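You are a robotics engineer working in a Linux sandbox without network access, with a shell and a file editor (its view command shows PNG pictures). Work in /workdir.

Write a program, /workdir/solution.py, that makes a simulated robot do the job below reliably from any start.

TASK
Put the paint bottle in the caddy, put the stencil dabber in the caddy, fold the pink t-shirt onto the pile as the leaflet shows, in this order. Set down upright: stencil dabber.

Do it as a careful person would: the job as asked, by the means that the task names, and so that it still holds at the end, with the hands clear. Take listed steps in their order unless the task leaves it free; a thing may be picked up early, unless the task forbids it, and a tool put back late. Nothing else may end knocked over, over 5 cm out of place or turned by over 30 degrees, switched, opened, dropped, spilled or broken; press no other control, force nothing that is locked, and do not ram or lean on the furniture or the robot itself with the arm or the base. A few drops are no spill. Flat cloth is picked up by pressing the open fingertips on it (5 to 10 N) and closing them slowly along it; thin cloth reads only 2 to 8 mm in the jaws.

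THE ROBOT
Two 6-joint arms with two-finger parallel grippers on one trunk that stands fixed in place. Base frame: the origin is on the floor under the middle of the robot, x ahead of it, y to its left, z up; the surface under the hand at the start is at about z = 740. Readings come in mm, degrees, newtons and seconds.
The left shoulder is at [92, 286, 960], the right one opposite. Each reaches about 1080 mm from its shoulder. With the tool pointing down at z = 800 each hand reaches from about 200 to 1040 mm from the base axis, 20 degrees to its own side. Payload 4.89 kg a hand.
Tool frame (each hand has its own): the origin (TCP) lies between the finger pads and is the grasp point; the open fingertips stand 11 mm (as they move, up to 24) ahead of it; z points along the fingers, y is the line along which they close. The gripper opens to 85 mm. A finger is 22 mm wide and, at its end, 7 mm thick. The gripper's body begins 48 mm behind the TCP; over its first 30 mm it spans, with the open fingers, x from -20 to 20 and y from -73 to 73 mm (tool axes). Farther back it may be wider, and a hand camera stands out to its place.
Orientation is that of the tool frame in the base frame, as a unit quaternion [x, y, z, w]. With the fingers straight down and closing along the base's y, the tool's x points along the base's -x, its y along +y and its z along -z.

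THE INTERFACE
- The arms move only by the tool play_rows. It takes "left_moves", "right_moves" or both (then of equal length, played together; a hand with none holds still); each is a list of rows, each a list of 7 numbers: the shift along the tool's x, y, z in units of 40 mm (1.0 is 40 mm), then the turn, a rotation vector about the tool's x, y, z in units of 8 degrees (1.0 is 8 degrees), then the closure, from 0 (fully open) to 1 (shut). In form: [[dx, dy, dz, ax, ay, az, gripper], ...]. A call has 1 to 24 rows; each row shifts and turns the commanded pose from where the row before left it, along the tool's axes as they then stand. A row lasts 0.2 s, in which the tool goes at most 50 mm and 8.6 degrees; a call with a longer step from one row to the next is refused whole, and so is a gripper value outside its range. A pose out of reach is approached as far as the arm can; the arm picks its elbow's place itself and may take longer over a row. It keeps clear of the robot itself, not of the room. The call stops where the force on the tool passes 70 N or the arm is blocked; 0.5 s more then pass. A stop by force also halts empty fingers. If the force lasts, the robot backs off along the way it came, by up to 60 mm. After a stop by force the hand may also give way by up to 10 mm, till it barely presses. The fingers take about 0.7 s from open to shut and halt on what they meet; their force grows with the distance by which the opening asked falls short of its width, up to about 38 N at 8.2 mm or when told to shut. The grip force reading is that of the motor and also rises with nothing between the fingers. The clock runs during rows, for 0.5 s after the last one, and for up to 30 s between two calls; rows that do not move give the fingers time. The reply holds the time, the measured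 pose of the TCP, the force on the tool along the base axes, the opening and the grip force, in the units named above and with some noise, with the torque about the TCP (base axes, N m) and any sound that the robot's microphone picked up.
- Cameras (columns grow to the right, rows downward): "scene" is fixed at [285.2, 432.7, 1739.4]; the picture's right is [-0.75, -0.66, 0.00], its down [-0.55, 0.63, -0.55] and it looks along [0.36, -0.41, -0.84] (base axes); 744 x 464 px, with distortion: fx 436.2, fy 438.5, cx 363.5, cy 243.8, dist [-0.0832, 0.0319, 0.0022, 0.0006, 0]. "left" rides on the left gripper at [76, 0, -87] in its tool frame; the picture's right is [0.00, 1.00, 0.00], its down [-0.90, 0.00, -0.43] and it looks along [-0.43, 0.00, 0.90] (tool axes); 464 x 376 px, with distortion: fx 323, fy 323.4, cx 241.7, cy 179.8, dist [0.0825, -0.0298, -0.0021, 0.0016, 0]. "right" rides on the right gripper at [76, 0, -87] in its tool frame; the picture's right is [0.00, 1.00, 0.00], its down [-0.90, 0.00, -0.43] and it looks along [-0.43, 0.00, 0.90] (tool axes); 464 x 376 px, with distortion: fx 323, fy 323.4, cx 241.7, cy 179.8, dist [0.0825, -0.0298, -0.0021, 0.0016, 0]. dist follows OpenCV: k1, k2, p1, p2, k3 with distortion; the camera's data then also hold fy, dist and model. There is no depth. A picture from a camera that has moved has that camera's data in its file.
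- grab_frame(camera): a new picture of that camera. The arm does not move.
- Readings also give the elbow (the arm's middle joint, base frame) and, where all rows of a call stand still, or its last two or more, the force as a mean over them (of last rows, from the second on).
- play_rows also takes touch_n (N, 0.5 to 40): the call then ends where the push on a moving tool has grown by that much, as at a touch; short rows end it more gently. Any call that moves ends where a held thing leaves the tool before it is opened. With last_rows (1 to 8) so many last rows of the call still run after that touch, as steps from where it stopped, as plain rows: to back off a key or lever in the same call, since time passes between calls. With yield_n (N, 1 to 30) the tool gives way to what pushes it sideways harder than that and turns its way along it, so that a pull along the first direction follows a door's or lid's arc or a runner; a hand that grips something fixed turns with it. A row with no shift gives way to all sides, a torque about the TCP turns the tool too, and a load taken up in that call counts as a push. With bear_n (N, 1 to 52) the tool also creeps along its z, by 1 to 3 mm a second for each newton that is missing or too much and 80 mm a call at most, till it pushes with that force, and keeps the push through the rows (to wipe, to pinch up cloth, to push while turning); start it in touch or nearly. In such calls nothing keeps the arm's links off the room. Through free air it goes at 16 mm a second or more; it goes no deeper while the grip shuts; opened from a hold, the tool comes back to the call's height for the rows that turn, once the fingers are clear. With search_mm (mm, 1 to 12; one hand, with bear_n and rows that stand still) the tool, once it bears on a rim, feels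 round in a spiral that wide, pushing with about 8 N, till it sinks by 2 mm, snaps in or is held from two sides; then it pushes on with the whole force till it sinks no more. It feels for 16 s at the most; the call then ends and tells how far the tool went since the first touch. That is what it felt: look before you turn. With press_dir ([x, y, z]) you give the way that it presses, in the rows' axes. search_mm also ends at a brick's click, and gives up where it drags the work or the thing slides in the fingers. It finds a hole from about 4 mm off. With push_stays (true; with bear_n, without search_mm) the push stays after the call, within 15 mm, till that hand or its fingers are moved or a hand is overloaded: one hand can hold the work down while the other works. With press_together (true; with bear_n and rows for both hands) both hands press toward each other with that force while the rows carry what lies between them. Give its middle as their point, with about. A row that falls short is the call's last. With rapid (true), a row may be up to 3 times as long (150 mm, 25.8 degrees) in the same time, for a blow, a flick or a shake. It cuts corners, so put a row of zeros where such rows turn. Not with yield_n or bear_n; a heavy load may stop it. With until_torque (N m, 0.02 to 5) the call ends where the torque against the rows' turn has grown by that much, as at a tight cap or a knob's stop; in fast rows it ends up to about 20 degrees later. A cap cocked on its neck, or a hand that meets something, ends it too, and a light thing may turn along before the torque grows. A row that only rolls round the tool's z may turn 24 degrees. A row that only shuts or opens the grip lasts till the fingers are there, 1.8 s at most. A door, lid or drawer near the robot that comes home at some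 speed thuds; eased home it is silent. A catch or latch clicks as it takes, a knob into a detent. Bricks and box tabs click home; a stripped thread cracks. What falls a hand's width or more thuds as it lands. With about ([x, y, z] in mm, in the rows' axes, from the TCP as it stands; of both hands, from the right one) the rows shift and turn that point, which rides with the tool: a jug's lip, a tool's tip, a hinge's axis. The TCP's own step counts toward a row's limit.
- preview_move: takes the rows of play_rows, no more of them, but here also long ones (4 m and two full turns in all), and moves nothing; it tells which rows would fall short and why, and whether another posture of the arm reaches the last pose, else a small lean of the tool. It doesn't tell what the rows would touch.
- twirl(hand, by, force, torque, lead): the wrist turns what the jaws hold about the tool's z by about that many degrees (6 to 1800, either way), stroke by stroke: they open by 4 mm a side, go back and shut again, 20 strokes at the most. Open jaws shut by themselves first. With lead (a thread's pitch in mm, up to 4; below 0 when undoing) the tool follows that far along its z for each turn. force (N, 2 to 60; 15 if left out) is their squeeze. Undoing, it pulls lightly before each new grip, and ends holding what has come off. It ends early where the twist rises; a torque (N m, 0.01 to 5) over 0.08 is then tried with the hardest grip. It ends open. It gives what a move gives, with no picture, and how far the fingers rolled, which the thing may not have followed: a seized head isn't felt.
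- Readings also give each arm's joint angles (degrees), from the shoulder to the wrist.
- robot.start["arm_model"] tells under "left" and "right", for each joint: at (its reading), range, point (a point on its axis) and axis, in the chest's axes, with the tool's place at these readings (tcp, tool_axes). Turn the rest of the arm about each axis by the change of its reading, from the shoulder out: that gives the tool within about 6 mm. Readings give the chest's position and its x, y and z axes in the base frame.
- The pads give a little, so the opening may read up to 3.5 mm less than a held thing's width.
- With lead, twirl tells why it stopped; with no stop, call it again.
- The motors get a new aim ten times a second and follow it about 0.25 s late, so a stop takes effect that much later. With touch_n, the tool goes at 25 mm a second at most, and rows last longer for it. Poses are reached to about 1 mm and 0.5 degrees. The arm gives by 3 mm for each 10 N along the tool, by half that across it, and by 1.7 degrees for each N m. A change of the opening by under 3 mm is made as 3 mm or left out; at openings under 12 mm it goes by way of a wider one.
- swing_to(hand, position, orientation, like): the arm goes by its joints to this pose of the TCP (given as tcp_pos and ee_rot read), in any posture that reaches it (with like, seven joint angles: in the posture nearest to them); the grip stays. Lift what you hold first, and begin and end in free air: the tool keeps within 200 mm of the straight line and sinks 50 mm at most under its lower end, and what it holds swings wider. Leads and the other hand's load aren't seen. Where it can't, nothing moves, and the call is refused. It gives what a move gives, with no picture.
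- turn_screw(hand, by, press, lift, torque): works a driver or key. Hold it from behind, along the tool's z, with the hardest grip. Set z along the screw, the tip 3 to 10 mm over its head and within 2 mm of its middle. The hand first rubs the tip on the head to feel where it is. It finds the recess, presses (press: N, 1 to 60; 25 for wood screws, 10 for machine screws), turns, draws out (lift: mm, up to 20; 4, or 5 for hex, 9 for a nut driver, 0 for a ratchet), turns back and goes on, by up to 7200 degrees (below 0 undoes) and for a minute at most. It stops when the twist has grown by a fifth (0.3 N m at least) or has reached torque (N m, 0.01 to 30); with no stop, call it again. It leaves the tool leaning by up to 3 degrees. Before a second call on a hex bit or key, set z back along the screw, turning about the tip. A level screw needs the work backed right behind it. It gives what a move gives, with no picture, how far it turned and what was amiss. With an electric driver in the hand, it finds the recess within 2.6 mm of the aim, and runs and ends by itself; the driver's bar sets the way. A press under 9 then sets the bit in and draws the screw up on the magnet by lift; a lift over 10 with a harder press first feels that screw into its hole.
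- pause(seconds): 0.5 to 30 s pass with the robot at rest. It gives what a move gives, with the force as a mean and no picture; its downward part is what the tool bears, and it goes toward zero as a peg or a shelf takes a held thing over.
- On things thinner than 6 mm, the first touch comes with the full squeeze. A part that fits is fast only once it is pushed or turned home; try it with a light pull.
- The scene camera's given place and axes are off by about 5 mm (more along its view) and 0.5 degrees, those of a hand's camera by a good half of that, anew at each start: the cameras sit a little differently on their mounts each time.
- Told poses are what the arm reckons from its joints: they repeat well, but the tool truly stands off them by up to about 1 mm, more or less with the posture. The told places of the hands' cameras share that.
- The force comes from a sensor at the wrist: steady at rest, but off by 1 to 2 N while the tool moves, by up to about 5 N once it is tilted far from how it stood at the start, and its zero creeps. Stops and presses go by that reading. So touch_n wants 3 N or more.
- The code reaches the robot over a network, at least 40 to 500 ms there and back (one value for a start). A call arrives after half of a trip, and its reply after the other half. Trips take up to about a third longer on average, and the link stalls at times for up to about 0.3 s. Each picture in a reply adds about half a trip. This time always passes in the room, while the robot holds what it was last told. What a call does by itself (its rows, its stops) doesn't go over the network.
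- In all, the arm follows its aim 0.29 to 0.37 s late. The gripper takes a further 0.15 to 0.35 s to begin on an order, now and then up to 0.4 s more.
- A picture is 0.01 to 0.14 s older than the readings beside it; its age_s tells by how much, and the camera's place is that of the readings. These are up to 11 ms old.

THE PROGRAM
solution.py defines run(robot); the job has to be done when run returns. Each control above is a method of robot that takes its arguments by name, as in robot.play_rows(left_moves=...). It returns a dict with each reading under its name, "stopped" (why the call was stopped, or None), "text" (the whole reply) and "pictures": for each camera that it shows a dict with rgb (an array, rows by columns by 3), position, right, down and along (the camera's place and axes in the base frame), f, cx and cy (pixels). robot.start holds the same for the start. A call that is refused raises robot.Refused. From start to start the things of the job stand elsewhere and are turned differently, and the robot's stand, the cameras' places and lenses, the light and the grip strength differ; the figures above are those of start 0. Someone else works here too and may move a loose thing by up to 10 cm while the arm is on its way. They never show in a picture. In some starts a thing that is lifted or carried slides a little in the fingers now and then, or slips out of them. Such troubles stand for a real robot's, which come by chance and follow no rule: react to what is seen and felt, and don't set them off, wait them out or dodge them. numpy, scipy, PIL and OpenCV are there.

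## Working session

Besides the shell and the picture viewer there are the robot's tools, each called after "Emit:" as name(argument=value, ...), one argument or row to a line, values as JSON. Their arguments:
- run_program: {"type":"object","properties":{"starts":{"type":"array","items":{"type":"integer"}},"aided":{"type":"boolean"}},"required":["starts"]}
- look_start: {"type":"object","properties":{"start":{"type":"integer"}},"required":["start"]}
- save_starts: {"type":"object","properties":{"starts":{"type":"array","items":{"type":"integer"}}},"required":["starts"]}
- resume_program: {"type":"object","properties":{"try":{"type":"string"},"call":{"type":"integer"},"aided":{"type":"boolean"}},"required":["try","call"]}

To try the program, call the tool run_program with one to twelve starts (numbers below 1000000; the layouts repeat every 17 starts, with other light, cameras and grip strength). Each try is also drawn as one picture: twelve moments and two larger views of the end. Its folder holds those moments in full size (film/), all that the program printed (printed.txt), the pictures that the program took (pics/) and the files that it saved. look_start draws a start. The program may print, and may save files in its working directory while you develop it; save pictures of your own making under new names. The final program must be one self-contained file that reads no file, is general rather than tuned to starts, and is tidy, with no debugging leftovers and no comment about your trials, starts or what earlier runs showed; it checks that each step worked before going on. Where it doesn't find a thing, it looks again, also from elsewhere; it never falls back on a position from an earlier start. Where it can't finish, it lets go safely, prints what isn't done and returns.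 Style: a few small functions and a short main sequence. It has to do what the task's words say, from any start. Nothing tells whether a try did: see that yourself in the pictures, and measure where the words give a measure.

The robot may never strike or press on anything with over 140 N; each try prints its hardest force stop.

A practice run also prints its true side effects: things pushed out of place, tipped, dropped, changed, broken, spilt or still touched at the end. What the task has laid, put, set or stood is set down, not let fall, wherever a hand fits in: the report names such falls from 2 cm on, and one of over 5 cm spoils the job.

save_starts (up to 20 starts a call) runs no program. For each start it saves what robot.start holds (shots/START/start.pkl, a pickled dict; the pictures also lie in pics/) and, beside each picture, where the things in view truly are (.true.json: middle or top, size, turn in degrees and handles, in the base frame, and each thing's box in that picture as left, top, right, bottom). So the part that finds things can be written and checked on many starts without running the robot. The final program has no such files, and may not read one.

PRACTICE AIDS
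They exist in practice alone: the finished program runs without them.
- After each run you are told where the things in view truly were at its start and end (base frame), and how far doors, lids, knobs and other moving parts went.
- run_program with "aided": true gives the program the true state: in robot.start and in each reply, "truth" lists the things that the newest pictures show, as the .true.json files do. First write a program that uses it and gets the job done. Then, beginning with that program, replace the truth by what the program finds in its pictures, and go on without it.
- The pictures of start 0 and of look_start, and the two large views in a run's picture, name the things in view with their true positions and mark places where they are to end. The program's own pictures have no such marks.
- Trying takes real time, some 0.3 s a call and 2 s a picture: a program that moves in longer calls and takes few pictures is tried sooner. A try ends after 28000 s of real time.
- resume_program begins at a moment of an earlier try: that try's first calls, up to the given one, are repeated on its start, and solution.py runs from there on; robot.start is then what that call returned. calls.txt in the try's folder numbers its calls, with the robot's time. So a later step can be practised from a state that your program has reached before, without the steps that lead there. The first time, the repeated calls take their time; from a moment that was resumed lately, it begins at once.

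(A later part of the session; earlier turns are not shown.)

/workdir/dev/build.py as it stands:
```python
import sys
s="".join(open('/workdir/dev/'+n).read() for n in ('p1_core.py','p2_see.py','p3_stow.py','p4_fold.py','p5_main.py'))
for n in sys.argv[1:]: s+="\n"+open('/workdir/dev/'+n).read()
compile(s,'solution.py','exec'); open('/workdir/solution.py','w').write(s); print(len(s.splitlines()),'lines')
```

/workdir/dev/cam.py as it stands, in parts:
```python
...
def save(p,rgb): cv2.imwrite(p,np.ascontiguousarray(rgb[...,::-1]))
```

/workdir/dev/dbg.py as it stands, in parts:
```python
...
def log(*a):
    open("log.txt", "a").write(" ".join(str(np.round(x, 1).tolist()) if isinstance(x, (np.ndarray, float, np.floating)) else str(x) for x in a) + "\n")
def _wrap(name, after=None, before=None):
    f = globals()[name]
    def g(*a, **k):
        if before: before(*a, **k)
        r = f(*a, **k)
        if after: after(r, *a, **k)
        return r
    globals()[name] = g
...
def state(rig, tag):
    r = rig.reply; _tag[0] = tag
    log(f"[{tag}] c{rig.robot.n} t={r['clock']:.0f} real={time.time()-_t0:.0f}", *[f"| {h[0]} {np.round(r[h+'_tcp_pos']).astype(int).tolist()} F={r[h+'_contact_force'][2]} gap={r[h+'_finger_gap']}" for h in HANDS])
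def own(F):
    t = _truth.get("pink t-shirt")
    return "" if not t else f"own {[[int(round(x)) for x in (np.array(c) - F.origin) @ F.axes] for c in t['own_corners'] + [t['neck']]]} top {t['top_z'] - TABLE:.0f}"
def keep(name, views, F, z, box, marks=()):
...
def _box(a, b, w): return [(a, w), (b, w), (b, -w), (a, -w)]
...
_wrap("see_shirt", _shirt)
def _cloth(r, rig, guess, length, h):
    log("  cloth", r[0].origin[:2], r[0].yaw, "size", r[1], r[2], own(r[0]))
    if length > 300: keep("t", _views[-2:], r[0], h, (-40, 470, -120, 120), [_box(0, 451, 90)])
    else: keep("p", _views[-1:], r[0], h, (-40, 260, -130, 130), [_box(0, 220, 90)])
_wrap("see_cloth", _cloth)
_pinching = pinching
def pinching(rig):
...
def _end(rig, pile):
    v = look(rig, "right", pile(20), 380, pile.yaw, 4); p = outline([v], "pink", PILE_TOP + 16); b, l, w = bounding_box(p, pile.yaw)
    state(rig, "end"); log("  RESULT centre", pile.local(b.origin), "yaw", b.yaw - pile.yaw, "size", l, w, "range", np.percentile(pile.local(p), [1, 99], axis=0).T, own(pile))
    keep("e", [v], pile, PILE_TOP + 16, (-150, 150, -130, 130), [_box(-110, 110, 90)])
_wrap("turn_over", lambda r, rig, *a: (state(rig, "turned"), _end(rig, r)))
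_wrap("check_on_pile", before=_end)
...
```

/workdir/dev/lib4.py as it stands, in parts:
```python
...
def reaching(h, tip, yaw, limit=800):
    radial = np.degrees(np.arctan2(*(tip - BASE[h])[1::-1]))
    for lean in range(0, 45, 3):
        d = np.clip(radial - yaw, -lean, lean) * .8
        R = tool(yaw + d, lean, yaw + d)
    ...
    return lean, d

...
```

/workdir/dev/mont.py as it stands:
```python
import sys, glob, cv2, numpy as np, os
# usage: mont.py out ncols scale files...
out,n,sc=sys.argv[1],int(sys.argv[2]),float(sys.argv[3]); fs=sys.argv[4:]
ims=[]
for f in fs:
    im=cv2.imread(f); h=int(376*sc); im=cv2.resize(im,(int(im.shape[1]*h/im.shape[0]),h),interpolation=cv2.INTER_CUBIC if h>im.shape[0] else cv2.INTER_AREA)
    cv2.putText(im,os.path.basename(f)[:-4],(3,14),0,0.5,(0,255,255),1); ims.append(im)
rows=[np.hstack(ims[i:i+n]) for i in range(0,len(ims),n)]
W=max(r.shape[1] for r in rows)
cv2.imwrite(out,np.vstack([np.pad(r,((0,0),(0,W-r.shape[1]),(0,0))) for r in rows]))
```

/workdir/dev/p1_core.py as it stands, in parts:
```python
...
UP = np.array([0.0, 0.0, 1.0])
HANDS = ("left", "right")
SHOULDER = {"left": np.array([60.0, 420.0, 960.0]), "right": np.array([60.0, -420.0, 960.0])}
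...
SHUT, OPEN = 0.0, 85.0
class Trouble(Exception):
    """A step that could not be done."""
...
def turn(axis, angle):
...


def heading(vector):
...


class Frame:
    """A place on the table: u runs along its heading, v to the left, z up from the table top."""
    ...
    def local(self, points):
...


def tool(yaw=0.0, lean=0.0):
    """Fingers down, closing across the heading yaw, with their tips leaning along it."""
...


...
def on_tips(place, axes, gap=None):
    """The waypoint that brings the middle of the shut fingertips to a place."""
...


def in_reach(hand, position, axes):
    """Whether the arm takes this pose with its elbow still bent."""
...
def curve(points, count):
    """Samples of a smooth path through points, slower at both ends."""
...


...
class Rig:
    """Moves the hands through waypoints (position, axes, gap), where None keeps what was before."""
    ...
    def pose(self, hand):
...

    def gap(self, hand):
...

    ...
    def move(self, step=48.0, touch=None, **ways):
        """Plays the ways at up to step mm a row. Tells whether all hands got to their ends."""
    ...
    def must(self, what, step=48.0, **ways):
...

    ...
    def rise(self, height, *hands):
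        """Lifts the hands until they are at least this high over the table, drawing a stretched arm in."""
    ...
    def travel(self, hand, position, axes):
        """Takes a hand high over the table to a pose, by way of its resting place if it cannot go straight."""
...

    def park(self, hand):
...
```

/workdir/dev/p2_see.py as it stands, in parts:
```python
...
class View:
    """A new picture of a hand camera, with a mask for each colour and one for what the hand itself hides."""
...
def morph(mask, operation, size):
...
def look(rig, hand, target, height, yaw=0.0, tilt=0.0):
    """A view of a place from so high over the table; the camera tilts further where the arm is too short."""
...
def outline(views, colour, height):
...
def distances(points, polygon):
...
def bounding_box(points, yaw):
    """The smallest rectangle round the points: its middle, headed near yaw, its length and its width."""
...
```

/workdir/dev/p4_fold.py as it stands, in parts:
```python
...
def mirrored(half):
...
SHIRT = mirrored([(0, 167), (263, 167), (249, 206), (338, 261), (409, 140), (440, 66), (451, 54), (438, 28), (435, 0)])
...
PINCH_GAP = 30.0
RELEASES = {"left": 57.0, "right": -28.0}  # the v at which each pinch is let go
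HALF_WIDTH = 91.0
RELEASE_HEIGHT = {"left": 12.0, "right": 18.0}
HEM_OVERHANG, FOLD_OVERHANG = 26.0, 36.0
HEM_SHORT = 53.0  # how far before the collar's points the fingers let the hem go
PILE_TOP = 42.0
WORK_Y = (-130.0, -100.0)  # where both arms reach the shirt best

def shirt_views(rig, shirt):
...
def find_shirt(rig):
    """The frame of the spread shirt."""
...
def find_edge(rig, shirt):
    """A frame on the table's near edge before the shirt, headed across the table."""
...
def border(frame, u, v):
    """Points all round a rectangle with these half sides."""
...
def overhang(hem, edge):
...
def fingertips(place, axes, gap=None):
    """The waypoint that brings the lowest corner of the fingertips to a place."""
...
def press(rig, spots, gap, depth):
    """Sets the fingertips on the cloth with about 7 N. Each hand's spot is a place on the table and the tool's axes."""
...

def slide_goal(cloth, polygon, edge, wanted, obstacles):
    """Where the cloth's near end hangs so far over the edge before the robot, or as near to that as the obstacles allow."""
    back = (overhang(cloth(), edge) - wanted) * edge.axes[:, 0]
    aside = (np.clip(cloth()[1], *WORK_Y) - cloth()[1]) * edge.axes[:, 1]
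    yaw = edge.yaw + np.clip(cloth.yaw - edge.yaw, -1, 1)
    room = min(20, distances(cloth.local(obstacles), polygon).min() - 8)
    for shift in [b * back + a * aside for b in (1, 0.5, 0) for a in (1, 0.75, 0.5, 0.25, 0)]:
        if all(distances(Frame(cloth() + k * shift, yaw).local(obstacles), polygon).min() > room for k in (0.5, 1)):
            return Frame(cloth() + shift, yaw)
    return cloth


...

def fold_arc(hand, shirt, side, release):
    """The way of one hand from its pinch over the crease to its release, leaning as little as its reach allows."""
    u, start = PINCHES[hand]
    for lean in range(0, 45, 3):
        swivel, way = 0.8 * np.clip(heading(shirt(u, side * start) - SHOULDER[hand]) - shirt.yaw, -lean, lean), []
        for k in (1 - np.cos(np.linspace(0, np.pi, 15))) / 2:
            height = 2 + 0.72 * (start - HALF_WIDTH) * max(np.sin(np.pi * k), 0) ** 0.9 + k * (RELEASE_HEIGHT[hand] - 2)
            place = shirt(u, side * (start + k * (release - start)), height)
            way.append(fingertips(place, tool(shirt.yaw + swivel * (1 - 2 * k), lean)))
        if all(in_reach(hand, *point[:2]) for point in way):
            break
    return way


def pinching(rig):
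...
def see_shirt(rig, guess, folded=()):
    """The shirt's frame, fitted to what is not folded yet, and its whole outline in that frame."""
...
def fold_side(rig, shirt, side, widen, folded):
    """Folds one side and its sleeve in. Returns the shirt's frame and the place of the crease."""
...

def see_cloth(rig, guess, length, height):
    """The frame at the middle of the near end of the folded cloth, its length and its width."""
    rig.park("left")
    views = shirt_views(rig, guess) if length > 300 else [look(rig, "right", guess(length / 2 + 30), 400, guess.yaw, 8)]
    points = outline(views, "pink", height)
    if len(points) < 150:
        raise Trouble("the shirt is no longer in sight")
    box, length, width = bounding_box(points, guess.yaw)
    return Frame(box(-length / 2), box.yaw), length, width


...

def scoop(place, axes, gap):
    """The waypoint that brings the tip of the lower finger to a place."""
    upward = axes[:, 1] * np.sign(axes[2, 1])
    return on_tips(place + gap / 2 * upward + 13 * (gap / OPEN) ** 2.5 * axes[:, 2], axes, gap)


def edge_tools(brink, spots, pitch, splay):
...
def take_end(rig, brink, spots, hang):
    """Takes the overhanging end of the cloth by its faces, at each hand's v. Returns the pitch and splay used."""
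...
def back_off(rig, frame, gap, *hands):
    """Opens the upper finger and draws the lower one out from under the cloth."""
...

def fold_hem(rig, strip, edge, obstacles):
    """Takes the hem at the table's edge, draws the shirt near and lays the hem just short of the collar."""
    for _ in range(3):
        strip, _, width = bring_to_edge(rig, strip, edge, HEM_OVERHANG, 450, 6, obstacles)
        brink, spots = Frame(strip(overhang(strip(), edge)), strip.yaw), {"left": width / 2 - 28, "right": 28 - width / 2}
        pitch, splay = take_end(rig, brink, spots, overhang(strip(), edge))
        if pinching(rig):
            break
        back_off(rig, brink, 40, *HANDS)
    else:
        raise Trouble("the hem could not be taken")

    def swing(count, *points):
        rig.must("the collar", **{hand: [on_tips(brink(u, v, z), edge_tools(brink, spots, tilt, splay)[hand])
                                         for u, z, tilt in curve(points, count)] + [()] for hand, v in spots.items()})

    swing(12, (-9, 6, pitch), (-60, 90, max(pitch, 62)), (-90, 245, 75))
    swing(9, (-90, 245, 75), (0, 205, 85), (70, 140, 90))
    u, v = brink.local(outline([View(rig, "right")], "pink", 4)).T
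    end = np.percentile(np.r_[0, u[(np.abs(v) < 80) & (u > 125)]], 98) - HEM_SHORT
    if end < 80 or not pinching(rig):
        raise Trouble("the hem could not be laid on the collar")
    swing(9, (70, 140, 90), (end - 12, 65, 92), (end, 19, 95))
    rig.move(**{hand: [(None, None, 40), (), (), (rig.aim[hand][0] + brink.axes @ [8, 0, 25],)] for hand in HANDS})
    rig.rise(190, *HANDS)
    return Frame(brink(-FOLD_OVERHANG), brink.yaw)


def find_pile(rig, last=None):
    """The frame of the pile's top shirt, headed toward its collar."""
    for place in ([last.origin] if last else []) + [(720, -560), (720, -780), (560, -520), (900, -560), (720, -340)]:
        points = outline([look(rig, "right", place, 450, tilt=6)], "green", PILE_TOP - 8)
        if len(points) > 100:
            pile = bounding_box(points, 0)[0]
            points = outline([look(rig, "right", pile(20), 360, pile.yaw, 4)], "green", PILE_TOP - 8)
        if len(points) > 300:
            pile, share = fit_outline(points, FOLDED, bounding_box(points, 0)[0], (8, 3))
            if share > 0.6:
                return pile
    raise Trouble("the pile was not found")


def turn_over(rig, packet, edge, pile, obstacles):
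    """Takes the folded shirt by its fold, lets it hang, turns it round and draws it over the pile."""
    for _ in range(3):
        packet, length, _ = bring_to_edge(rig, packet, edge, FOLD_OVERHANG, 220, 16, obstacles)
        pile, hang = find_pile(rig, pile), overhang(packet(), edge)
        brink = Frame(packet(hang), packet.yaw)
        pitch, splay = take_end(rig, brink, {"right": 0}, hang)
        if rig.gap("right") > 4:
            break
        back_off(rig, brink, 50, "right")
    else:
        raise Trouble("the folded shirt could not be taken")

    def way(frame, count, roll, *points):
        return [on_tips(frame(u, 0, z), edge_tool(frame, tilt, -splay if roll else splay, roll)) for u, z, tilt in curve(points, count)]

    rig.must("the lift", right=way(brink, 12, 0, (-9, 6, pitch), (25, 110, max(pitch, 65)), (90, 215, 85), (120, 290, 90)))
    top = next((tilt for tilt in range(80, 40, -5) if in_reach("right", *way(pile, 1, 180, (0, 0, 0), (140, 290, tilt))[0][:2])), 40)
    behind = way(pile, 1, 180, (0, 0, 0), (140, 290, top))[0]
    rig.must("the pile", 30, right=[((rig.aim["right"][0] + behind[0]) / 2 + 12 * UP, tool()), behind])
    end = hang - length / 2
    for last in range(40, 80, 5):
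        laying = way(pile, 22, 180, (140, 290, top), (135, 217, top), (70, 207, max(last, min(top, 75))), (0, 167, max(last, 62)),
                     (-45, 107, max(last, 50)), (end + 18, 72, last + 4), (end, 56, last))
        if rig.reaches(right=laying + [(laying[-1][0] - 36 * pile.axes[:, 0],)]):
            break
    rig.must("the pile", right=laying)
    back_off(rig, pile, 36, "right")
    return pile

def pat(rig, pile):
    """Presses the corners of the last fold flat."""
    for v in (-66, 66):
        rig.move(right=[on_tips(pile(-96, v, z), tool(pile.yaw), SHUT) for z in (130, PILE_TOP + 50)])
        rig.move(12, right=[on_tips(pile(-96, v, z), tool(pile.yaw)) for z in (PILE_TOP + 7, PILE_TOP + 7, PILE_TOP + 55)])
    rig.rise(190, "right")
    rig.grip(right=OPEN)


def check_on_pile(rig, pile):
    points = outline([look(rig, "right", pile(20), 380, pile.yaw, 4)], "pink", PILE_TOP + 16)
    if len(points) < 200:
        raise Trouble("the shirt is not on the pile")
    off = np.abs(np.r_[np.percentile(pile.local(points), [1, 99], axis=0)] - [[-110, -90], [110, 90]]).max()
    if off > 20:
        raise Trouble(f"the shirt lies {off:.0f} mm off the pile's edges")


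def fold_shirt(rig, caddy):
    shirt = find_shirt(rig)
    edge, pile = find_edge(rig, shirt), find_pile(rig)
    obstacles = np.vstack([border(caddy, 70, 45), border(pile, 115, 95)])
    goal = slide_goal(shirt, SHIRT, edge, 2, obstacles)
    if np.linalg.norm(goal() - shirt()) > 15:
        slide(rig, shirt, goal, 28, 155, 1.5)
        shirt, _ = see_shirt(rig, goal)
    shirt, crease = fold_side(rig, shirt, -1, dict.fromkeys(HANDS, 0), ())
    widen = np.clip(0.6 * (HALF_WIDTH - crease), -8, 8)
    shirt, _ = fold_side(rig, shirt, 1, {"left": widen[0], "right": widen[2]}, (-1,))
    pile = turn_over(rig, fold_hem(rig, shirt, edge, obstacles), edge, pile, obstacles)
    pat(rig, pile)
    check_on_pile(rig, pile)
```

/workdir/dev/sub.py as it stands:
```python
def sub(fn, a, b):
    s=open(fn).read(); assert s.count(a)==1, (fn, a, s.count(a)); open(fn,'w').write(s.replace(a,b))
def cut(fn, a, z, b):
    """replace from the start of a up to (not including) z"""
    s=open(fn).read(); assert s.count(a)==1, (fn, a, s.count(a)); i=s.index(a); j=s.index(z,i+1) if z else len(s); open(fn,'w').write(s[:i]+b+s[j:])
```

View /tmp/m.png

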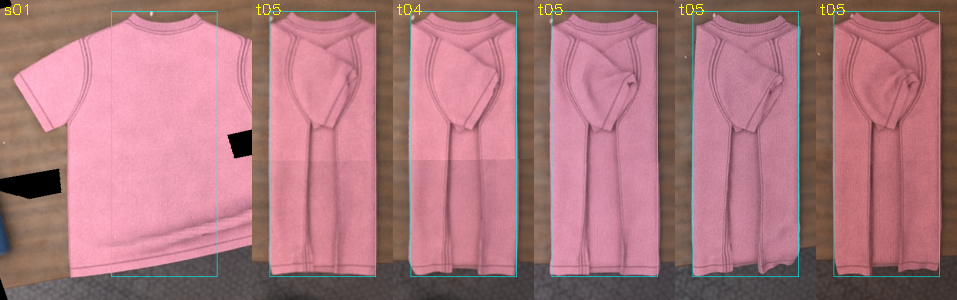

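View /tmp/m2.png

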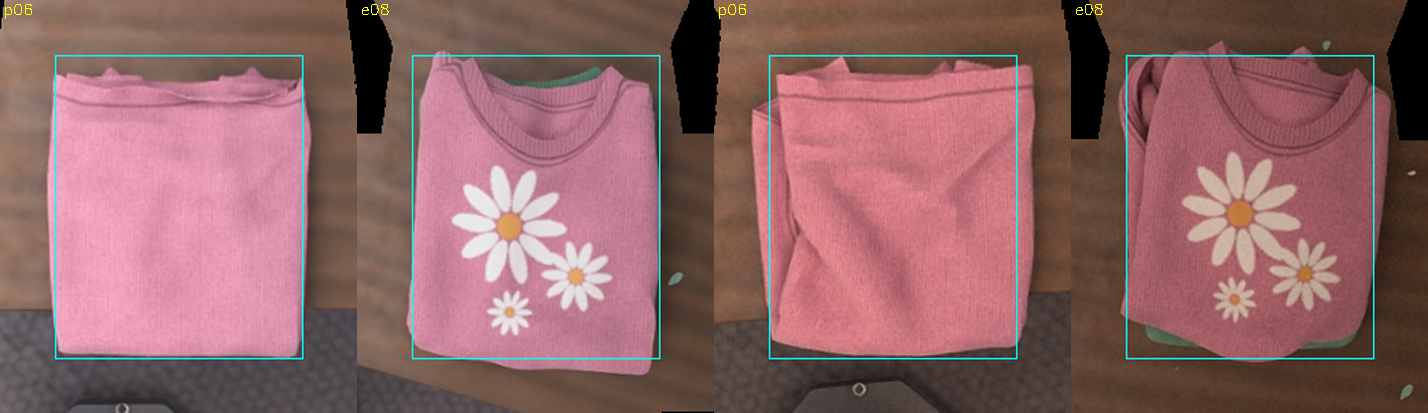

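```bash
cd /workdir/dev; cat >> dbg.py <<'E'

def _ortho(v, P):
    q = (P - v.eye) @ v.axes; x, y = q[..., 0] / q[..., 2], q[..., 1] / q[..., 2]; r2 = x * x + y * y; k = v.distortion
    gg = 1 + k[0] * r2 + k[1] * r2 * r2
    px = (v.lens[0, 0] * (x * gg + 2 * k[2] * x * y + k[3] * (r2 + 2 * x * x)) + v.lens[0, 2]).astype(np.float32)
    py = (v.lens[1, 1] * (y * gg + k[2] * (r2 + 2 * y * y) + 2 * k[3] * x * y) + v.lens[1, 2]).astype(np.float32)
    return px, py
def relief(rig, F, u, z0=0, name="r"):
    """height map of the area round F(u); saves picture + npy"""
    vs = []
    for du, dv in ((0, -55), (0, 55), (-45, 0), (45, 0)):
        axes = tool(F.yaw, 4 - 25.5); eye = F(u + 25 + du, dv, z0 + 290)
        for back in range(0, 200, 10):
            a = tool(F.yaw, 4 - 25.5 + np.degrees(np.arctan(back / 290))); pos = eye - back * F.axes[:, 0] - a @ [76, 0, -87]
            if in_reach("right", pos, a): break
        rig.travel("right", pos, a); vs.append(View(rig, "right"))
    U, V = np.meshgrid(np.arange(u + 135, u - 135, -1.), np.arange(120, -120, -1.), indexing="ij")
    G = []
    for v in vs:
        g = np.log(v.rgb.astype(np.float32).mean(-1) + 5); G.append(cv2.GaussianBlur(g, (0, 0), 0.9) - cv2.GaussianBlur(g, (0, 0), 6))
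    zs = np.arange(z0 - 6, z0 + 56, 1.); S = []; bl = lambda a: cv2.GaussianBlur(a, (0, 0), 5)
    for z in zs:
        P = F.origin + np.dstack([U, V, np.full_like(U, z)]) @ F.axes.T; I, M = [], []
        for v, g in zip(vs, G):
            px, py = _ortho(v, P); i = cv2.remap(g, px, py, cv2.INTER_LINEAR); I.append(i / np.sqrt(cv2.GaussianBlur(i * i, (0, 0), 3) + 2e-5)); M.append(cv2.remap((~morph(v.hidden, cv2.MORPH_DILATE, 9)).astype(np.float32), px, py, 0))
        num = sum(bl(I[a] * I[b] * M[a] * M[b]) for a in range(4) for b in range(a)); den = sum(bl(M[a] * M[b]) for a in range(4) for b in range(a))
        S.append(num / (den + 0.2))
    H = cv2.medianBlur((zs[np.argmax(S, 0)] - z0).astype(np.float32), 5)
    P = F.origin + np.dstack([U, V, cv2.GaussianBlur(H, (0, 0), 2) + z0]) @ F.axes.T
    rgb = cv2.remap(vs[3].rgb, *_ortho(vs[3], P), cv2.INTER_CUBIC)
    col = cv2.applyColorMap(np.clip(H / 45 * 255, 0, 255).astype(np.uint8), cv2.COLORMAP_TURBO)
    for r in range(25, 270, 44):
        for c in range(40, 210, 32): cv2.putText(col, f"{H[r, c]:.0f}", (c - 8, r + 4), 0, 0.38, (0, 0, 0), 1, cv2.LINE_AA)
    _n[0] += 1; cv2.imwrite(f"{name}{_n[0]:02d}.png", np.hstack([rgb[..., ::-1], col])); np.save(f"{name}{_n[0]:02d}.npy", H)
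    log("  relief", _n[0], own(F))
E
cat > v1.py <<'E'
def variant(r):
    rig = Rig(r); rig.aim = {h: (*rig.pose(h), rig.gap(h)) for h in HANDS}
    rig.trim["right"] = np.array([1.34,-0.01,-5.26,-0.37,0.16,-0.2])
    strip, l, w = see_cloth(rig, Frame([495.8, -120], -0.8), 450, 6)
    relief(rig, strip, 120); relief(rig, strip, 330)
    us = np.arange(20, 400, 36.)
    v = w / 2 - 9
    spots = lambda u, z: {h: [on_tips(strip(u, s * v, zz), tool(strip.yaw), SHUT) for zz in z] for h, s in (("left", 1), ("right", -1))}
    rig.move(**spots(us[0], (130, 30)))
    for u in us:
        a = spots(u, (26, 14, 2, 2, 14, 26))
        rig.move(**a); log(u, rig.reply["stopped"])
    rig.rise(190, *HANDS); state(rig, "patted")
    strip, l, w = see_cloth(rig, strip, 450, 6)
    relief(rig, strip, 120); relief(rig, strip, 330)
E
python3 build.py dbg.py v1.py; sed -n 124,131p ../runs/017_start11/calls.txt | tr '\n' ';'
```

```text
975 lines
124 167.8 s play_rows;125 169.1 s play_rows;126 172.4 s play_rows;127 174.9 s play_rows;128 174.9 s grab_frame;129 177.5 s play_rows;130 177.6 s grab_frame;131 180.0 s play_rows;
```

Emit:
resume_program(
  try="017_start11",
  call=126,
  aided=true,
)

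```text
start 11: the program ran to its end; ended at 250 s after 62 calls; force stops 0; side effects: none; picture: runs/018_start11/film.png
truly, at the start (base frame, mm): paint bottle middle [556.0, 208.0, 782.0], turned -26.0 degrees; caddy top [812.0, 269.0, 744.0], turned 0.0 degrees; stencil dabber middle [709.0, 233.0, 768.0], turned 176.0 degrees; pink t-shirt middle [798.0, -126.0, 742.0], its own corners (two of the hem, then the upper outer ends) [[565.0, -291.0, 742.0], [568.0, 42.0, 742.0], [915.0, 125.0, 743.0], [911.0, -380.0, 743.0]], the middle of its top edge [1001.0, -128.0, 742.0], 100% lying open; caddy middle [812.0, 269.0, 757.0], turned 0.0 degrees
truly, at the end (base frame, mm): paint bottle middle [811.0, 300.0, 786.0], turned -10.0 degrees; caddy top [812.0, 269.0, 744.0], turned 0.0 degrees; stencil dabber middle [811.0, 238.0, 772.0], turned 163.0 degrees; pink t-shirt middle [727.0, -124.0, 746.0], its own corners (two of the hem, then the upper outer ends) [[503.0, -150.0, 756.0], [505.0, -81.0, 754.0], [834.0, -174.0, 761.0], [834.0, -76.0, 753.0]], the middle of its top edge [926.0, -132.0, 742.0], 54% lying open; leaflet middle [1154.0, -78.0, 873.0], turned -90.0 degrees; caddy middle [812.0, 269.0, 757.0], turned 0.0 degrees
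```

```bash
cd /workdir/runs; ../dev/L 018 11 | tr '\n' ';'; python3 ../dev/mont.py /tmp/m.png 2 1.2 018_start11/r0{3,6,2,5}.png
```

```text
== 11;  cloth [495.9,-120.4] -0.8 size 448.1 188.4 own [[7,-29,17],[8,39,15],[344,-50,21],[337,47,14],[433,-2,2]] top 25;  relief 2 own [[7,-29,17],[8,39,15],[344,-50,21],[337,47,14],[433,-2,2]] top 25;  relief 3 own [[7,-29,17],[8,39,15],[344,-50,21],[337,47,14],[433,-2,2]] top 25;20.0 None;56.0 None;92.0 None;128.0 None;164.0 None;200.0 None;236.0 None;272.0 None;308.0 None;344.0 None;  !! call 36 None ['left hand : row 1 (row 1: joint 3 at its end (1 is at the shoulder); short by 14.0 mm and 0.0 degrees)'] [863.0,-40.0,790.0] [874.0,-211.0,790.0];380.0 None;[patted] c37 t=222 | l [829,-20,929] F=-0.7 gap=0.0 | r [874,-211,930] F=-0.2 gap=0.0;  cloth [495.6,-118.4] -1.5 size 445.3 195.0 own [[8,-31,16],[8,38,14],[340,-47,21],[337,51,13],[431,-2,2]] top 24;  relief 5 own [[8,-31,16],[8,38,14],[340,-47,21],[337,51,13],[431,-2,2]] top 24;  relief 6 own [[8,-31,16],[8,38,14],[340,-47,21],[337,51,13],[431,-2,2]] top 24;
```

View /tmp/m.png

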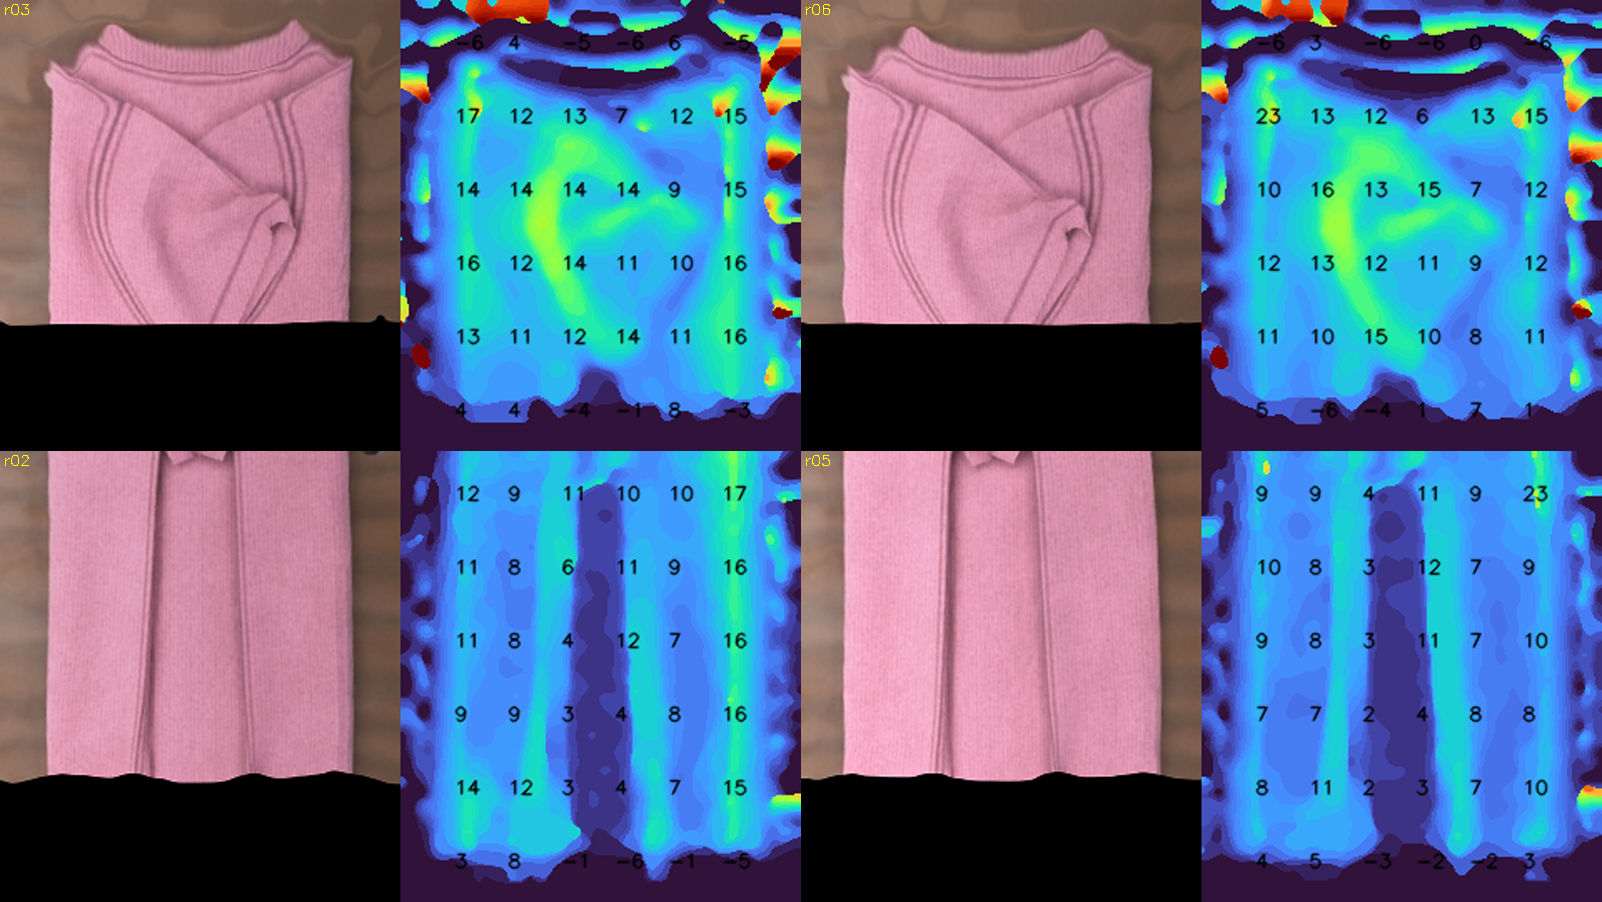

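```bash
cd /workdir/dev; python3 - <<'E'
from sub import *
f='p4_fold.py'
cut(f,'RELEASES =','RELEASE_HEIGHT','''RELEASES = {"left": 48.0, "right": -36.0}  # the v at which each pinch is let go
HALF_WIDTH = 87.0  # before the creases are pressed
''')
cut(f,'def slide_goal(','def fold_arc','''def reaching(hand, places, yaw):
    """Fingers down and headed along yaw, leaning away from the shoulder as little as reaches all the places."""
    across = turn(UP, heading(places[-1] - SHOULDER[hand]))[:, 1]
    leans = [turn(across, -lean) @ tool(yaw) for lean in range(0, 45, 3)]
    return next((axes for axes in leans if all(in_reach(hand, *on_tips(place, axes)[:2]) for place in places)), leans[-1])


def slide(rig, cloth, goal, spots, depth):
    """Presses on the cloth at each hand's spot (u, v) and slides it to the goal."""
    tools = {hand: reaching(hand, [cloth(*spot, 130), goal(*spot, 30)], cloth.yaw) for hand, spot in spots.items()}
    press(rig, {hand: (cloth(*spot), tools[hand]) for hand, spot in spots.items()}, SHUT, depth)
    ends = {hand: rig.aim[hand][0] + goal(*spot) - cloth(*spot) for hand, spot in spots.items()}
    rig.move(12, **{hand: [(end, turn(UP, goal.yaw - cloth.yaw) @ tools[hand]), (), (end + 26 * UP,)] for hand, end in ends.items()})
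    rig.rise(190, *HANDS)


def clear_goal(cloth, shift, yaw, polygon, obstacles):
    """The cloth's frame after this shift and turn, or after as much of it as the obstacles leave room for."""
    way = [Frame(cloth() + k * shift, cloth.yaw + k * (yaw - cloth.yaw)) for k in np.linspace(0, 1, 13)]
    room = np.array([distances(frame.local(obstacles), polygon).min() for frame in way])
    return way[np.argmin(np.r_[room > min(20, room[0] - 5), False]) - 1]


def arrange(rig, cloth, see, depth, site, wanted):
    """Slides the cloth square before the robot, with its near end so far over the edge. Returns its frame and outline."""
    edge, obstacles = site
    for _ in range(6):
        cloth, polygon = see(rig, cloth)
        hang, v = overhang(cloth(), edge), polygon[0, 1] - 13
        aside = clear_goal(cloth, (np.clip(cloth()[1], *WORK_Y) - cloth()[1]) * edge.axes[:, 1], edge.yaw, polygon, obstacles)
        near = clear_goal(cloth, (hang - wanted) * edge.axes[:, 0], edge.yaw + np.clip(cloth.yaw - edge.yaw, -1, 1), polygon, obstacles)
        if polygon[:, 0].max() > 300 and (abs(cloth.local(aside())[1]) > 22 or abs(aside.yaw - cloth.yaw) > 2.5):
            v *= np.sign(cloth.local(aside(180))[1])
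            goal, spots = aside, {"left": (max(hang, 4) + 24, v), "right": (320, v)}
        elif not -7 < cloth.local(near())[0] < 12:
            goal, spots = near, {"left": (max(hang, wanted) + 26, v), "right": (max(hang, wanted) + 26, -v)}
        else:
            return cloth, polygon
        slide(rig, cloth, goal, spots, depth)
        cloth = goal
    raise Trouble("the shirt would not slide to the table's edge")


def pat(rig, cloth, height, gap, **spots):
    """Presses the cloth down to this height at each hand's spots (u, v), so that its creases set."""
    def dabs(hand, spot, heights):
        axes = reaching(hand, [cloth(*spot, height + 40)], cloth.yaw)
        return [fingertips(cloth(*spot, height + z), axes, gap) for z in heights]

    rig.rise(150, *spots)
    rig.must("the creases", **{hand: dabs(hand, places[0], (110, 32)) for hand, places in spots.items()})
    rig.must("the creases", **{hand: [point for spot in places for point in dabs(hand, spot, (32, 10, 0, 0, 32))]
                               for hand, places in spots.items()})
    rig.rise(190, *spots)


''')
cut(f,'def see_cloth(','def scoop','''def see_spread(rig, guess):
    return see_shirt(rig, guess)[0], SHIRT


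def see_folded(views, guess, height):
    """The frame at the middle of the near end of the folded cloth, and the rectangle round it."""
    points = outline(views, "pink", height)
    if len(points) < 150:
        raise Trouble("the shirt is no longer in sight")
    box, length, width = bounding_box(points, guess.yaw)
    return Frame(box(-length / 2), box.yaw), mirrored([(0, width / 2), (length, width / 2), (length, 0)])


def see_strip(rig, guess):
    return see_folded(shirt_views(rig, guess), guess, 6)


def see_packet(rig, guess):
    rig.park("left")
    return see_folded([look(rig, "right", guess(140), 400, guess.yaw, 8)], guess, 14)


def press_sides(rig, guess):
    """Sets both long creases and flattens the sleeves' tips."""
    strip, polygon = see_strip(rig, guess)
    along, v = np.linspace(max(overhang(strip(), Frame(guess(), guess.yaw)), 0) + 24, 385, 11), polygon[0, 1] - 9
    pat(rig, strip, 2, SHUT, left=[(u, v) for u in along[:7]], right=[(u, -v) for u in along[:7]])
    rig.park("left")
    pat(rig, strip, 3, SHUT, right=[(u, -v) for u in along[7:]] + [(340, -50), (345, 0), (345, 36)] + [(u, v) for u in along[:6:-1]])
    return strip


''')
sub(f,"max(overhang(strip(), Frame(guess(), guess.yaw)), 0) + 24","26")
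cut(f,'def fold_hem(','def find_pile','''def fold_hem(rig, strip, site):
    """Takes the hem at the table's edge, draws the shirt near and lays the hem just short of the collar."""
    for _ in range(3):
        strip, polygon = arrange(rig, strip, see_strip, 0, site, HEM_OVERHANG)
        hang, v = overhang(strip(), site.edge), polygon[0, 1] - 28
        brink, spots = Frame(strip(hang), strip.yaw), {"left": v, "right": -v}
        pitch, splay = take_end(rig, brink, spots, hang)
        if pinching(rig):
            break
        back_off(rig, brink, 40, *HANDS)
    else:
        raise Trouble("the hem could not be taken")

    def swing(count, *points):
        rig.must("the collar", **{hand: [on_tips(brink(u, v, z), edge_tools(brink, spots, tilt, splay)[hand])
                                         for u, z, tilt in curve(points, count)] + [()] for hand, v in spots.items()})

    swing(12, (-9, 6, pitch), (-4, 100, max(pitch, 66)), (0, 270, 80))
    swing(10, (0, 270, 80), (85, 212, 86), (140, 140, 90))
    u, v = brink.local(outline([View(rig, "right")], "pink", 4)).T
    end = np.percentile(np.r_[0, u[(np.abs(v) < 80) & (u > 190)]], 98) - HEM_SHORT
    if end < 150 or not pinching(rig):
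        raise Trouble("the hem could not be laid on the collar")
    swing(9, (140, 140, 90), (end - 12, 65, 92), (end, 19, 95))
    rig.move(**{hand: [(None, None, 40), (), (), (rig.aim[hand][0] + brink.axes @ [8, 0, 25],)] for hand in HANDS})
    rig.rise(190, *HANDS)
    return Frame(brink(end + HEM_SHORT - 220), brink.yaw)


def press_fold(rig, guess):
    """Sets the crease across the shirt."""
    packet, polygon = see_packet(rig, guess)
    v = polygon[0, 1] - 24
    pat(rig, packet, 5, 24, left=[(12, v), (12, v - 16)], right=[(12, 16 - v), (12, -v)])
    return packet


''')
sub(f,'def turn_over(rig, packet, edge, pile, obstacles):','def turn_over(rig, packet, site, pile):')
cut(f,'        packet, length, _ = bring_to_edge','        brink = Frame(packet','''        packet, polygon = arrange(rig, packet, see_packet, -4, site, FOLD_OVERHANG)
        pile, hang = find_pile(rig, pile), overhang(packet(), site.edge)
''')
sub(f,'if rig.gap("right") > 4:','if rig.gap("right") > 2.5:')
sub(f,'end = hang - length / 2','end = hang - polygon[:, 0].max() / 2')
cut(f,'def pat(rig, pile)','def check_on_pile','')
cut(f,'def fold_shirt',None,'''def fold_shirt(rig, caddy):
    shirt = find_shirt(rig)
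    edge, pile = find_edge(rig, shirt), find_pile(rig)
    site = Site(edge, np.vstack([border(caddy, 70, 45), border(pile, 115, 95)]))
    shirt, _ = arrange(rig, shirt, see_spread, 1.5, site, 0)
    shirt, crease = fold_side(rig, shirt, -1, dict.fromkeys(HANDS, 0), ())
    widen = np.clip(0.6 * (HALF_WIDTH - crease), -8, 8)
    shirt, _ = fold_side(rig, shirt, 1, {"left": widen[0], "right": widen[2]}, (-1,))
    packet = fold_hem(rig, press_sides(rig, shirt), site)
    pile = turn_over(rig, press_fold(rig, packet), site, pile)
    check_on_pile(rig, pile)
''')
sub(f,'WORK_Y =','Site = namedtuple("Site", "edge obstacles")  # the frame of the table\'s edge, and points round the things near the shirt\nWORK_Y =')
d='dbg.py'
cut(d,'def _cloth(','_pinching =','''def _cloth(r, views, guess, h):
    log("  cloth", r[0].origin[:2], r[0].yaw, "size", r[1][1, 0], 2 * r[1][0, 1], own(r[0]))
    if len(views) > 1: keep("t", views, r[0], h, (-40, 470, -120, 120), [_box(0, 451, 90)])
    else: keep("p", views, r[0], h, (-40, 260, -130, 130), [_box(0, 220, 90)])
_wrap("see_folded", _cloth)
_wrap("pat", lambda r, rig, *a, **k: state(rig, "pat"))
_wrap("press_fold", lambda r, rig, *a: RELIEF and (rig.park("left"), relief(rig, r, 110)))
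RELIEF = True
''')
sub(d,'''_wrap("turn_over", lambda r, rig, *a: (state(rig, "turned"), _end(rig, r)))''','''_wrap("turn_over", lambda r, rig, *a: (state(rig, "turned"), RELIEF and relief(rig, r, 0, 42)))''')
sub(d,'    rgb = cv2.remap(vs[3].rgb, *_ortho(vs[3], P), cv2.INTER_CUBIC)','    rgb = cv2.remap(vs[2].rgb, *_ortho(vs[2], P), cv2.INTER_CUBIC)')
sub(d,'eye = F(u + 25 + du, dv, z0 + 290)','eye = F(u + 25 + du, dv, z0 + 300)')
E
python3 build.py dbg.py
```

```text
1003 lines
```

Emit:
run_program(
  starts=[2,6,9,13,8,12],
  aided=true,
)

```text
start 2: the program ran to its end; ended at 395 s after 241 calls; force stops 0; side effects: none; picture: runs/019_start2/film.png
truly, at the start (base frame, mm): paint bottle middle [561.0, 17.0, 782.0], turned -84.0 degrees; caddy top [627.0, 177.0, 744.0], turned 94.0 degrees; stencil dabber middle [796.0, 16.0, 768.0], turned -172.0 degrees; pink t-shirt middle [775.0, -293.0, 742.0], its own corners (two of the hem, then the upper outer ends) [[551.0, -469.0, 742.0], [537.0, -137.0, 742.0], [879.0, -36.0, 743.0], [901.0, -540.0, 743.0]], the middle of its top edge [978.0, -284.0, 742.0], 100% lying open; caddy middle [627.0, 177.0, 757.0], turned 94.0 degrees
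truly, at the end (base frame, mm): paint bottle middle [597.0, 173.0, 786.0], turned -70.0 degrees; caddy top [627.0, 177.0, 744.0], turned 94.0 degrees; stencil dabber middle [658.0, 179.0, 772.0], turned -165.0 degrees; pink t-shirt middle [682.0, -668.0, 797.0], its own corners (two of the hem, then the upper outer ends) [[793.0, -586.0, 791.0], [807.0, -677.0, 795.0], [687.0, -608.0, 801.0], [711.0, -718.0, 797.0]], the middle of its top edge [787.0, -643.0, 810.0], 25% lying open; folded green t-shirt middle [692.0, -671.0, 771.0], turned -77.0 degrees; folded green t-shirt middle [694.0, -673.0, 750.0], turned -80.0 degrees; caddy middle [627.0, 177.0, 757.0], turned 94.0 degrees
Done.

start 6: the program ran to its end; ended at 405 s after 245 calls; force stops 0; side effects: none; picture: runs/019_start6/film.png
truly, at the start (base frame, mm): paint bottle middle [443.0, 307.0, 782.0], turned 64.0 degrees; caddy top [613.0, 185.0, 744.0], turned -20.0 degrees; stencil dabber middle [474.0, 200.0, 768.0], turned 9.0 degrees; pink t-shirt middle [704.0, -145.0, 742.0], its own corners (two of the hem, then the upper outer ends) [[475.0, -314.0, 742.0], [471.0, 19.0, 742.0], [816.0, 109.0, 743.0], [822.0, -396.0, 743.0]], the middle of its top edge [907.0, -143.0, 742.0], 100% lying open; caddy middle [613.0, 185.0, 757.0], turned -20.0 degrees
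truly, at the end (base frame, mm): paint bottle middle [623.0, 211.0, 786.0], turned 59.0 degrees; caddy top [613.0, 184.0, 744.0], turned -20.0 degrees; stencil dabber middle [603.0, 150.0, 772.0], turned 0.0 degrees; pink t-shirt middle [464.0, -132.0, 750.0], its own corners (two of the hem, then the upper outer ends) [[592.0, -161.0, 742.0], [586.0, -84.0, 742.0], [471.0, -187.0, 755.0], [475.0, -75.0, 750.0]], the middle of its top edge [562.0, -135.0, 742.0], 26% lying open; caddy middle [613.0, 184.0, 757.0], turned -20.0 degrees
Not done: fold the pink t-shirt onto the pile (the hands stopped short of the shirt's end).

start 9: the program ran to its end; ended at 390 s after 225 calls; force stops 0; side effects: none; picture: runs/019_start9/film.png
truly, at the start (base frame, mm): paint bottle middle [610.0, 96.0, 782.0], turned -133.0 degrees; caddy top [734.0, 216.0, 744.0], turned -60.0 degrees; stencil dabber middle [546.0, 195.0, 768.0], turned -60.0 degrees; pink t-shirt middle [637.0, -120.0, 742.0], its own corners (two of the hem, then the upper outer ends) [[408.0, -290.0, 742.0], [403.0, 43.0, 742.0], [748.0, 134.0, 742.0], [755.0, -371.0, 743.0]], the middle of its top edge [840.0, -117.0, 742.0], 100% lying open; caddy middle [734.0, 216.0, 757.0], turned -60.0 degrees
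truly, at the end (base frame, mm): paint bottle middle [760.0, 232.0, 786.0], turned -179.0 degrees; caddy top [734.0, 216.0, 744.0], turned -60.0 degrees; stencil dabber middle [706.0, 204.0, 772.0], turned -54.0 degrees; pink t-shirt middle [466.0, -135.0, 750.0], its own corners (two of the hem, then the upper outer ends) [[587.0, -163.0, 742.0], [586.0, -96.0, 743.0], [477.0, -196.0, 755.0], [481.0, -72.0, 750.0]], the middle of its top edge [568.0, -138.0, 742.0], 26% lying open
Not done: fold the pink t-shirt onto the pile (the hands stopped short of the shirt's end).

start 13: the program ran to its end; ended at 511 s after 256 calls; force stops 0; side effects: none; picture: runs/019_start13/film.png
truly, at the start (base frame, mm): paint bottle middle [736.0, 265.0, 782.0], turned 92.0 degrees; caddy top [638.0, 82.0, 744.0], turned -101.0 degrees; stencil dabber middle [507.0, 74.0, 768.0], turned 70.0 degrees; pink t-shirt middle [740.0, -184.0, 742.0], its own corners (two of the hem, then the upper outer ends) [[501.0, -339.0, 742.0], [517.0, -7.0, 742.0], [867.0, 62.0, 743.0], [842.0, -442.0, 743.0]], the middle of its top edge [943.0, -194.0, 742.0], 100% lying open; caddy middle [638.0, 82.0, 757.0], turned -101.0 degrees
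truly, at the end (base frame, mm): paint bottle middle [670.0, 75.0, 786.0], turned 75.0 degrees; caddy top [638.0, 82.0, 744.0], turned -101.0 degrees; stencil dabber middle [608.0, 88.0, 772.0], turned 50.0 degrees; pink t-shirt middle [741.0, -563.0, 797.0], its own corners (two of the hem, then the upper outer ends) [[859.0, -481.0, 783.0], [866.0, -601.0, 785.0], [753.0, -509.0, 803.0], [759.0, -631.0, 791.0]], the middle of its top edge [849.0, -573.0, 804.0], 25% lying open; folded green t-shirt middle [747.0, -562.0, 771.0], turned -86.0 degrees; folded green t-shirt middle [749.0, -569.0, 750.0], turned -89.0 degrees
Done.

start 8: the program ran to its end; ended at 393 s after 237 calls; force stops 0; side effects: none; picture: runs/019_start8/film.png
truly, at the start (base frame, mm): paint bottle middle [735.0, 200.0, 782.0], turned -16.0 degrees; caddy top [854.0, 248.0, 744.0], turned -109.0 degrees; stencil dabber middle [746.0, 131.0, 768.0], turned 115.0 degrees; pink t-shirt middle [850.0, -121.0, 742.0], its own corners (two of the hem, then the upper outer ends) [[608.0, -271.0, 742.0], [630.0, 61.0, 742.0], [982.0, 123.0, 743.0], [947.0, -380.0, 743.0]], the middle of its top edge [1052.0, -134.0, 742.0], 100% lying open; caddy middle [854.0, 248.0, 757.0], turned -109.0 degrees
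truly, at the end (base frame, mm): paint bottle middle [881.0, 238.0, 786.0], turned -64.0 degrees; caddy top [854.0, 248.0, 744.0], turned -109.0 degrees; stencil dabber middle [823.0, 257.0, 772.0], turned -147.0 degrees; pink t-shirt middle [801.0, -582.0, 797.0], its own corners (two of the hem, then the upper outer ends) [[902.0, -503.0, 795.0], [934.0, -610.0, 772.0], [791.0, -513.0, 798.0], [840.0, -638.0, 800.0]], the middle of its top edge [907.0, -559.0, 801.0], 26% lying open; folded green t-shirt middle [810.0, -580.0, 771.0], turned -72.0 degrees; folded green t-shirt middle [812.0, -584.0, 750.0], turned -75.0 degrees
Done.

start 12: the program ran to its end; ended at 511 s after 267 calls; force stops 0; side effects: none; picture: runs/019_start12/film.png
truly, at the start (base frame, mm): paint bottle middle [727.0, 120.0, 782.0], turned 29.0 degrees; caddy top [929.0, 136.0, 744.0], turned -121.0 degrees; stencil dabber middle [638.0, 185.0, 768.0], turned 38.0 degrees; pink t-shirt middle [807.0, -239.0, 742.0], its own corners (two of the hem, then the upper outer ends) [[565.0, -390.0, 742.0], [587.0, -57.0, 742.0], [938.0, 6.0, 743.0], [905.0, -498.0, 743.0]], the middle of its top edge [1009.0, -252.0, 742.0], 100% lying open
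truly, at the end (base frame, mm): paint bottle middle [953.0, 119.0, 786.0], turned 46.0 degrees; stencil dabber middle [902.0, 150.0, 772.0], turned 39.0 degrees; pink t-shirt middle [757.0, -679.0, 799.0], its own corners (two of the hem, then the upper outer ends) [[871.0, -683.0, 791.0], [871.0, -755.0, 786.0], [781.0, -615.0, 796.0], [769.0, -736.0, 806.0]], the middle of its top edge [857.0, -700.0, 798.0], 24% lying open; folded green t-shirt middle [761.0, -680.0, 771.0], turned -108.0 degrees; folded green t-shirt middle [757.0, -687.0, 750.0], turned -110.0 degrees
Done.
```

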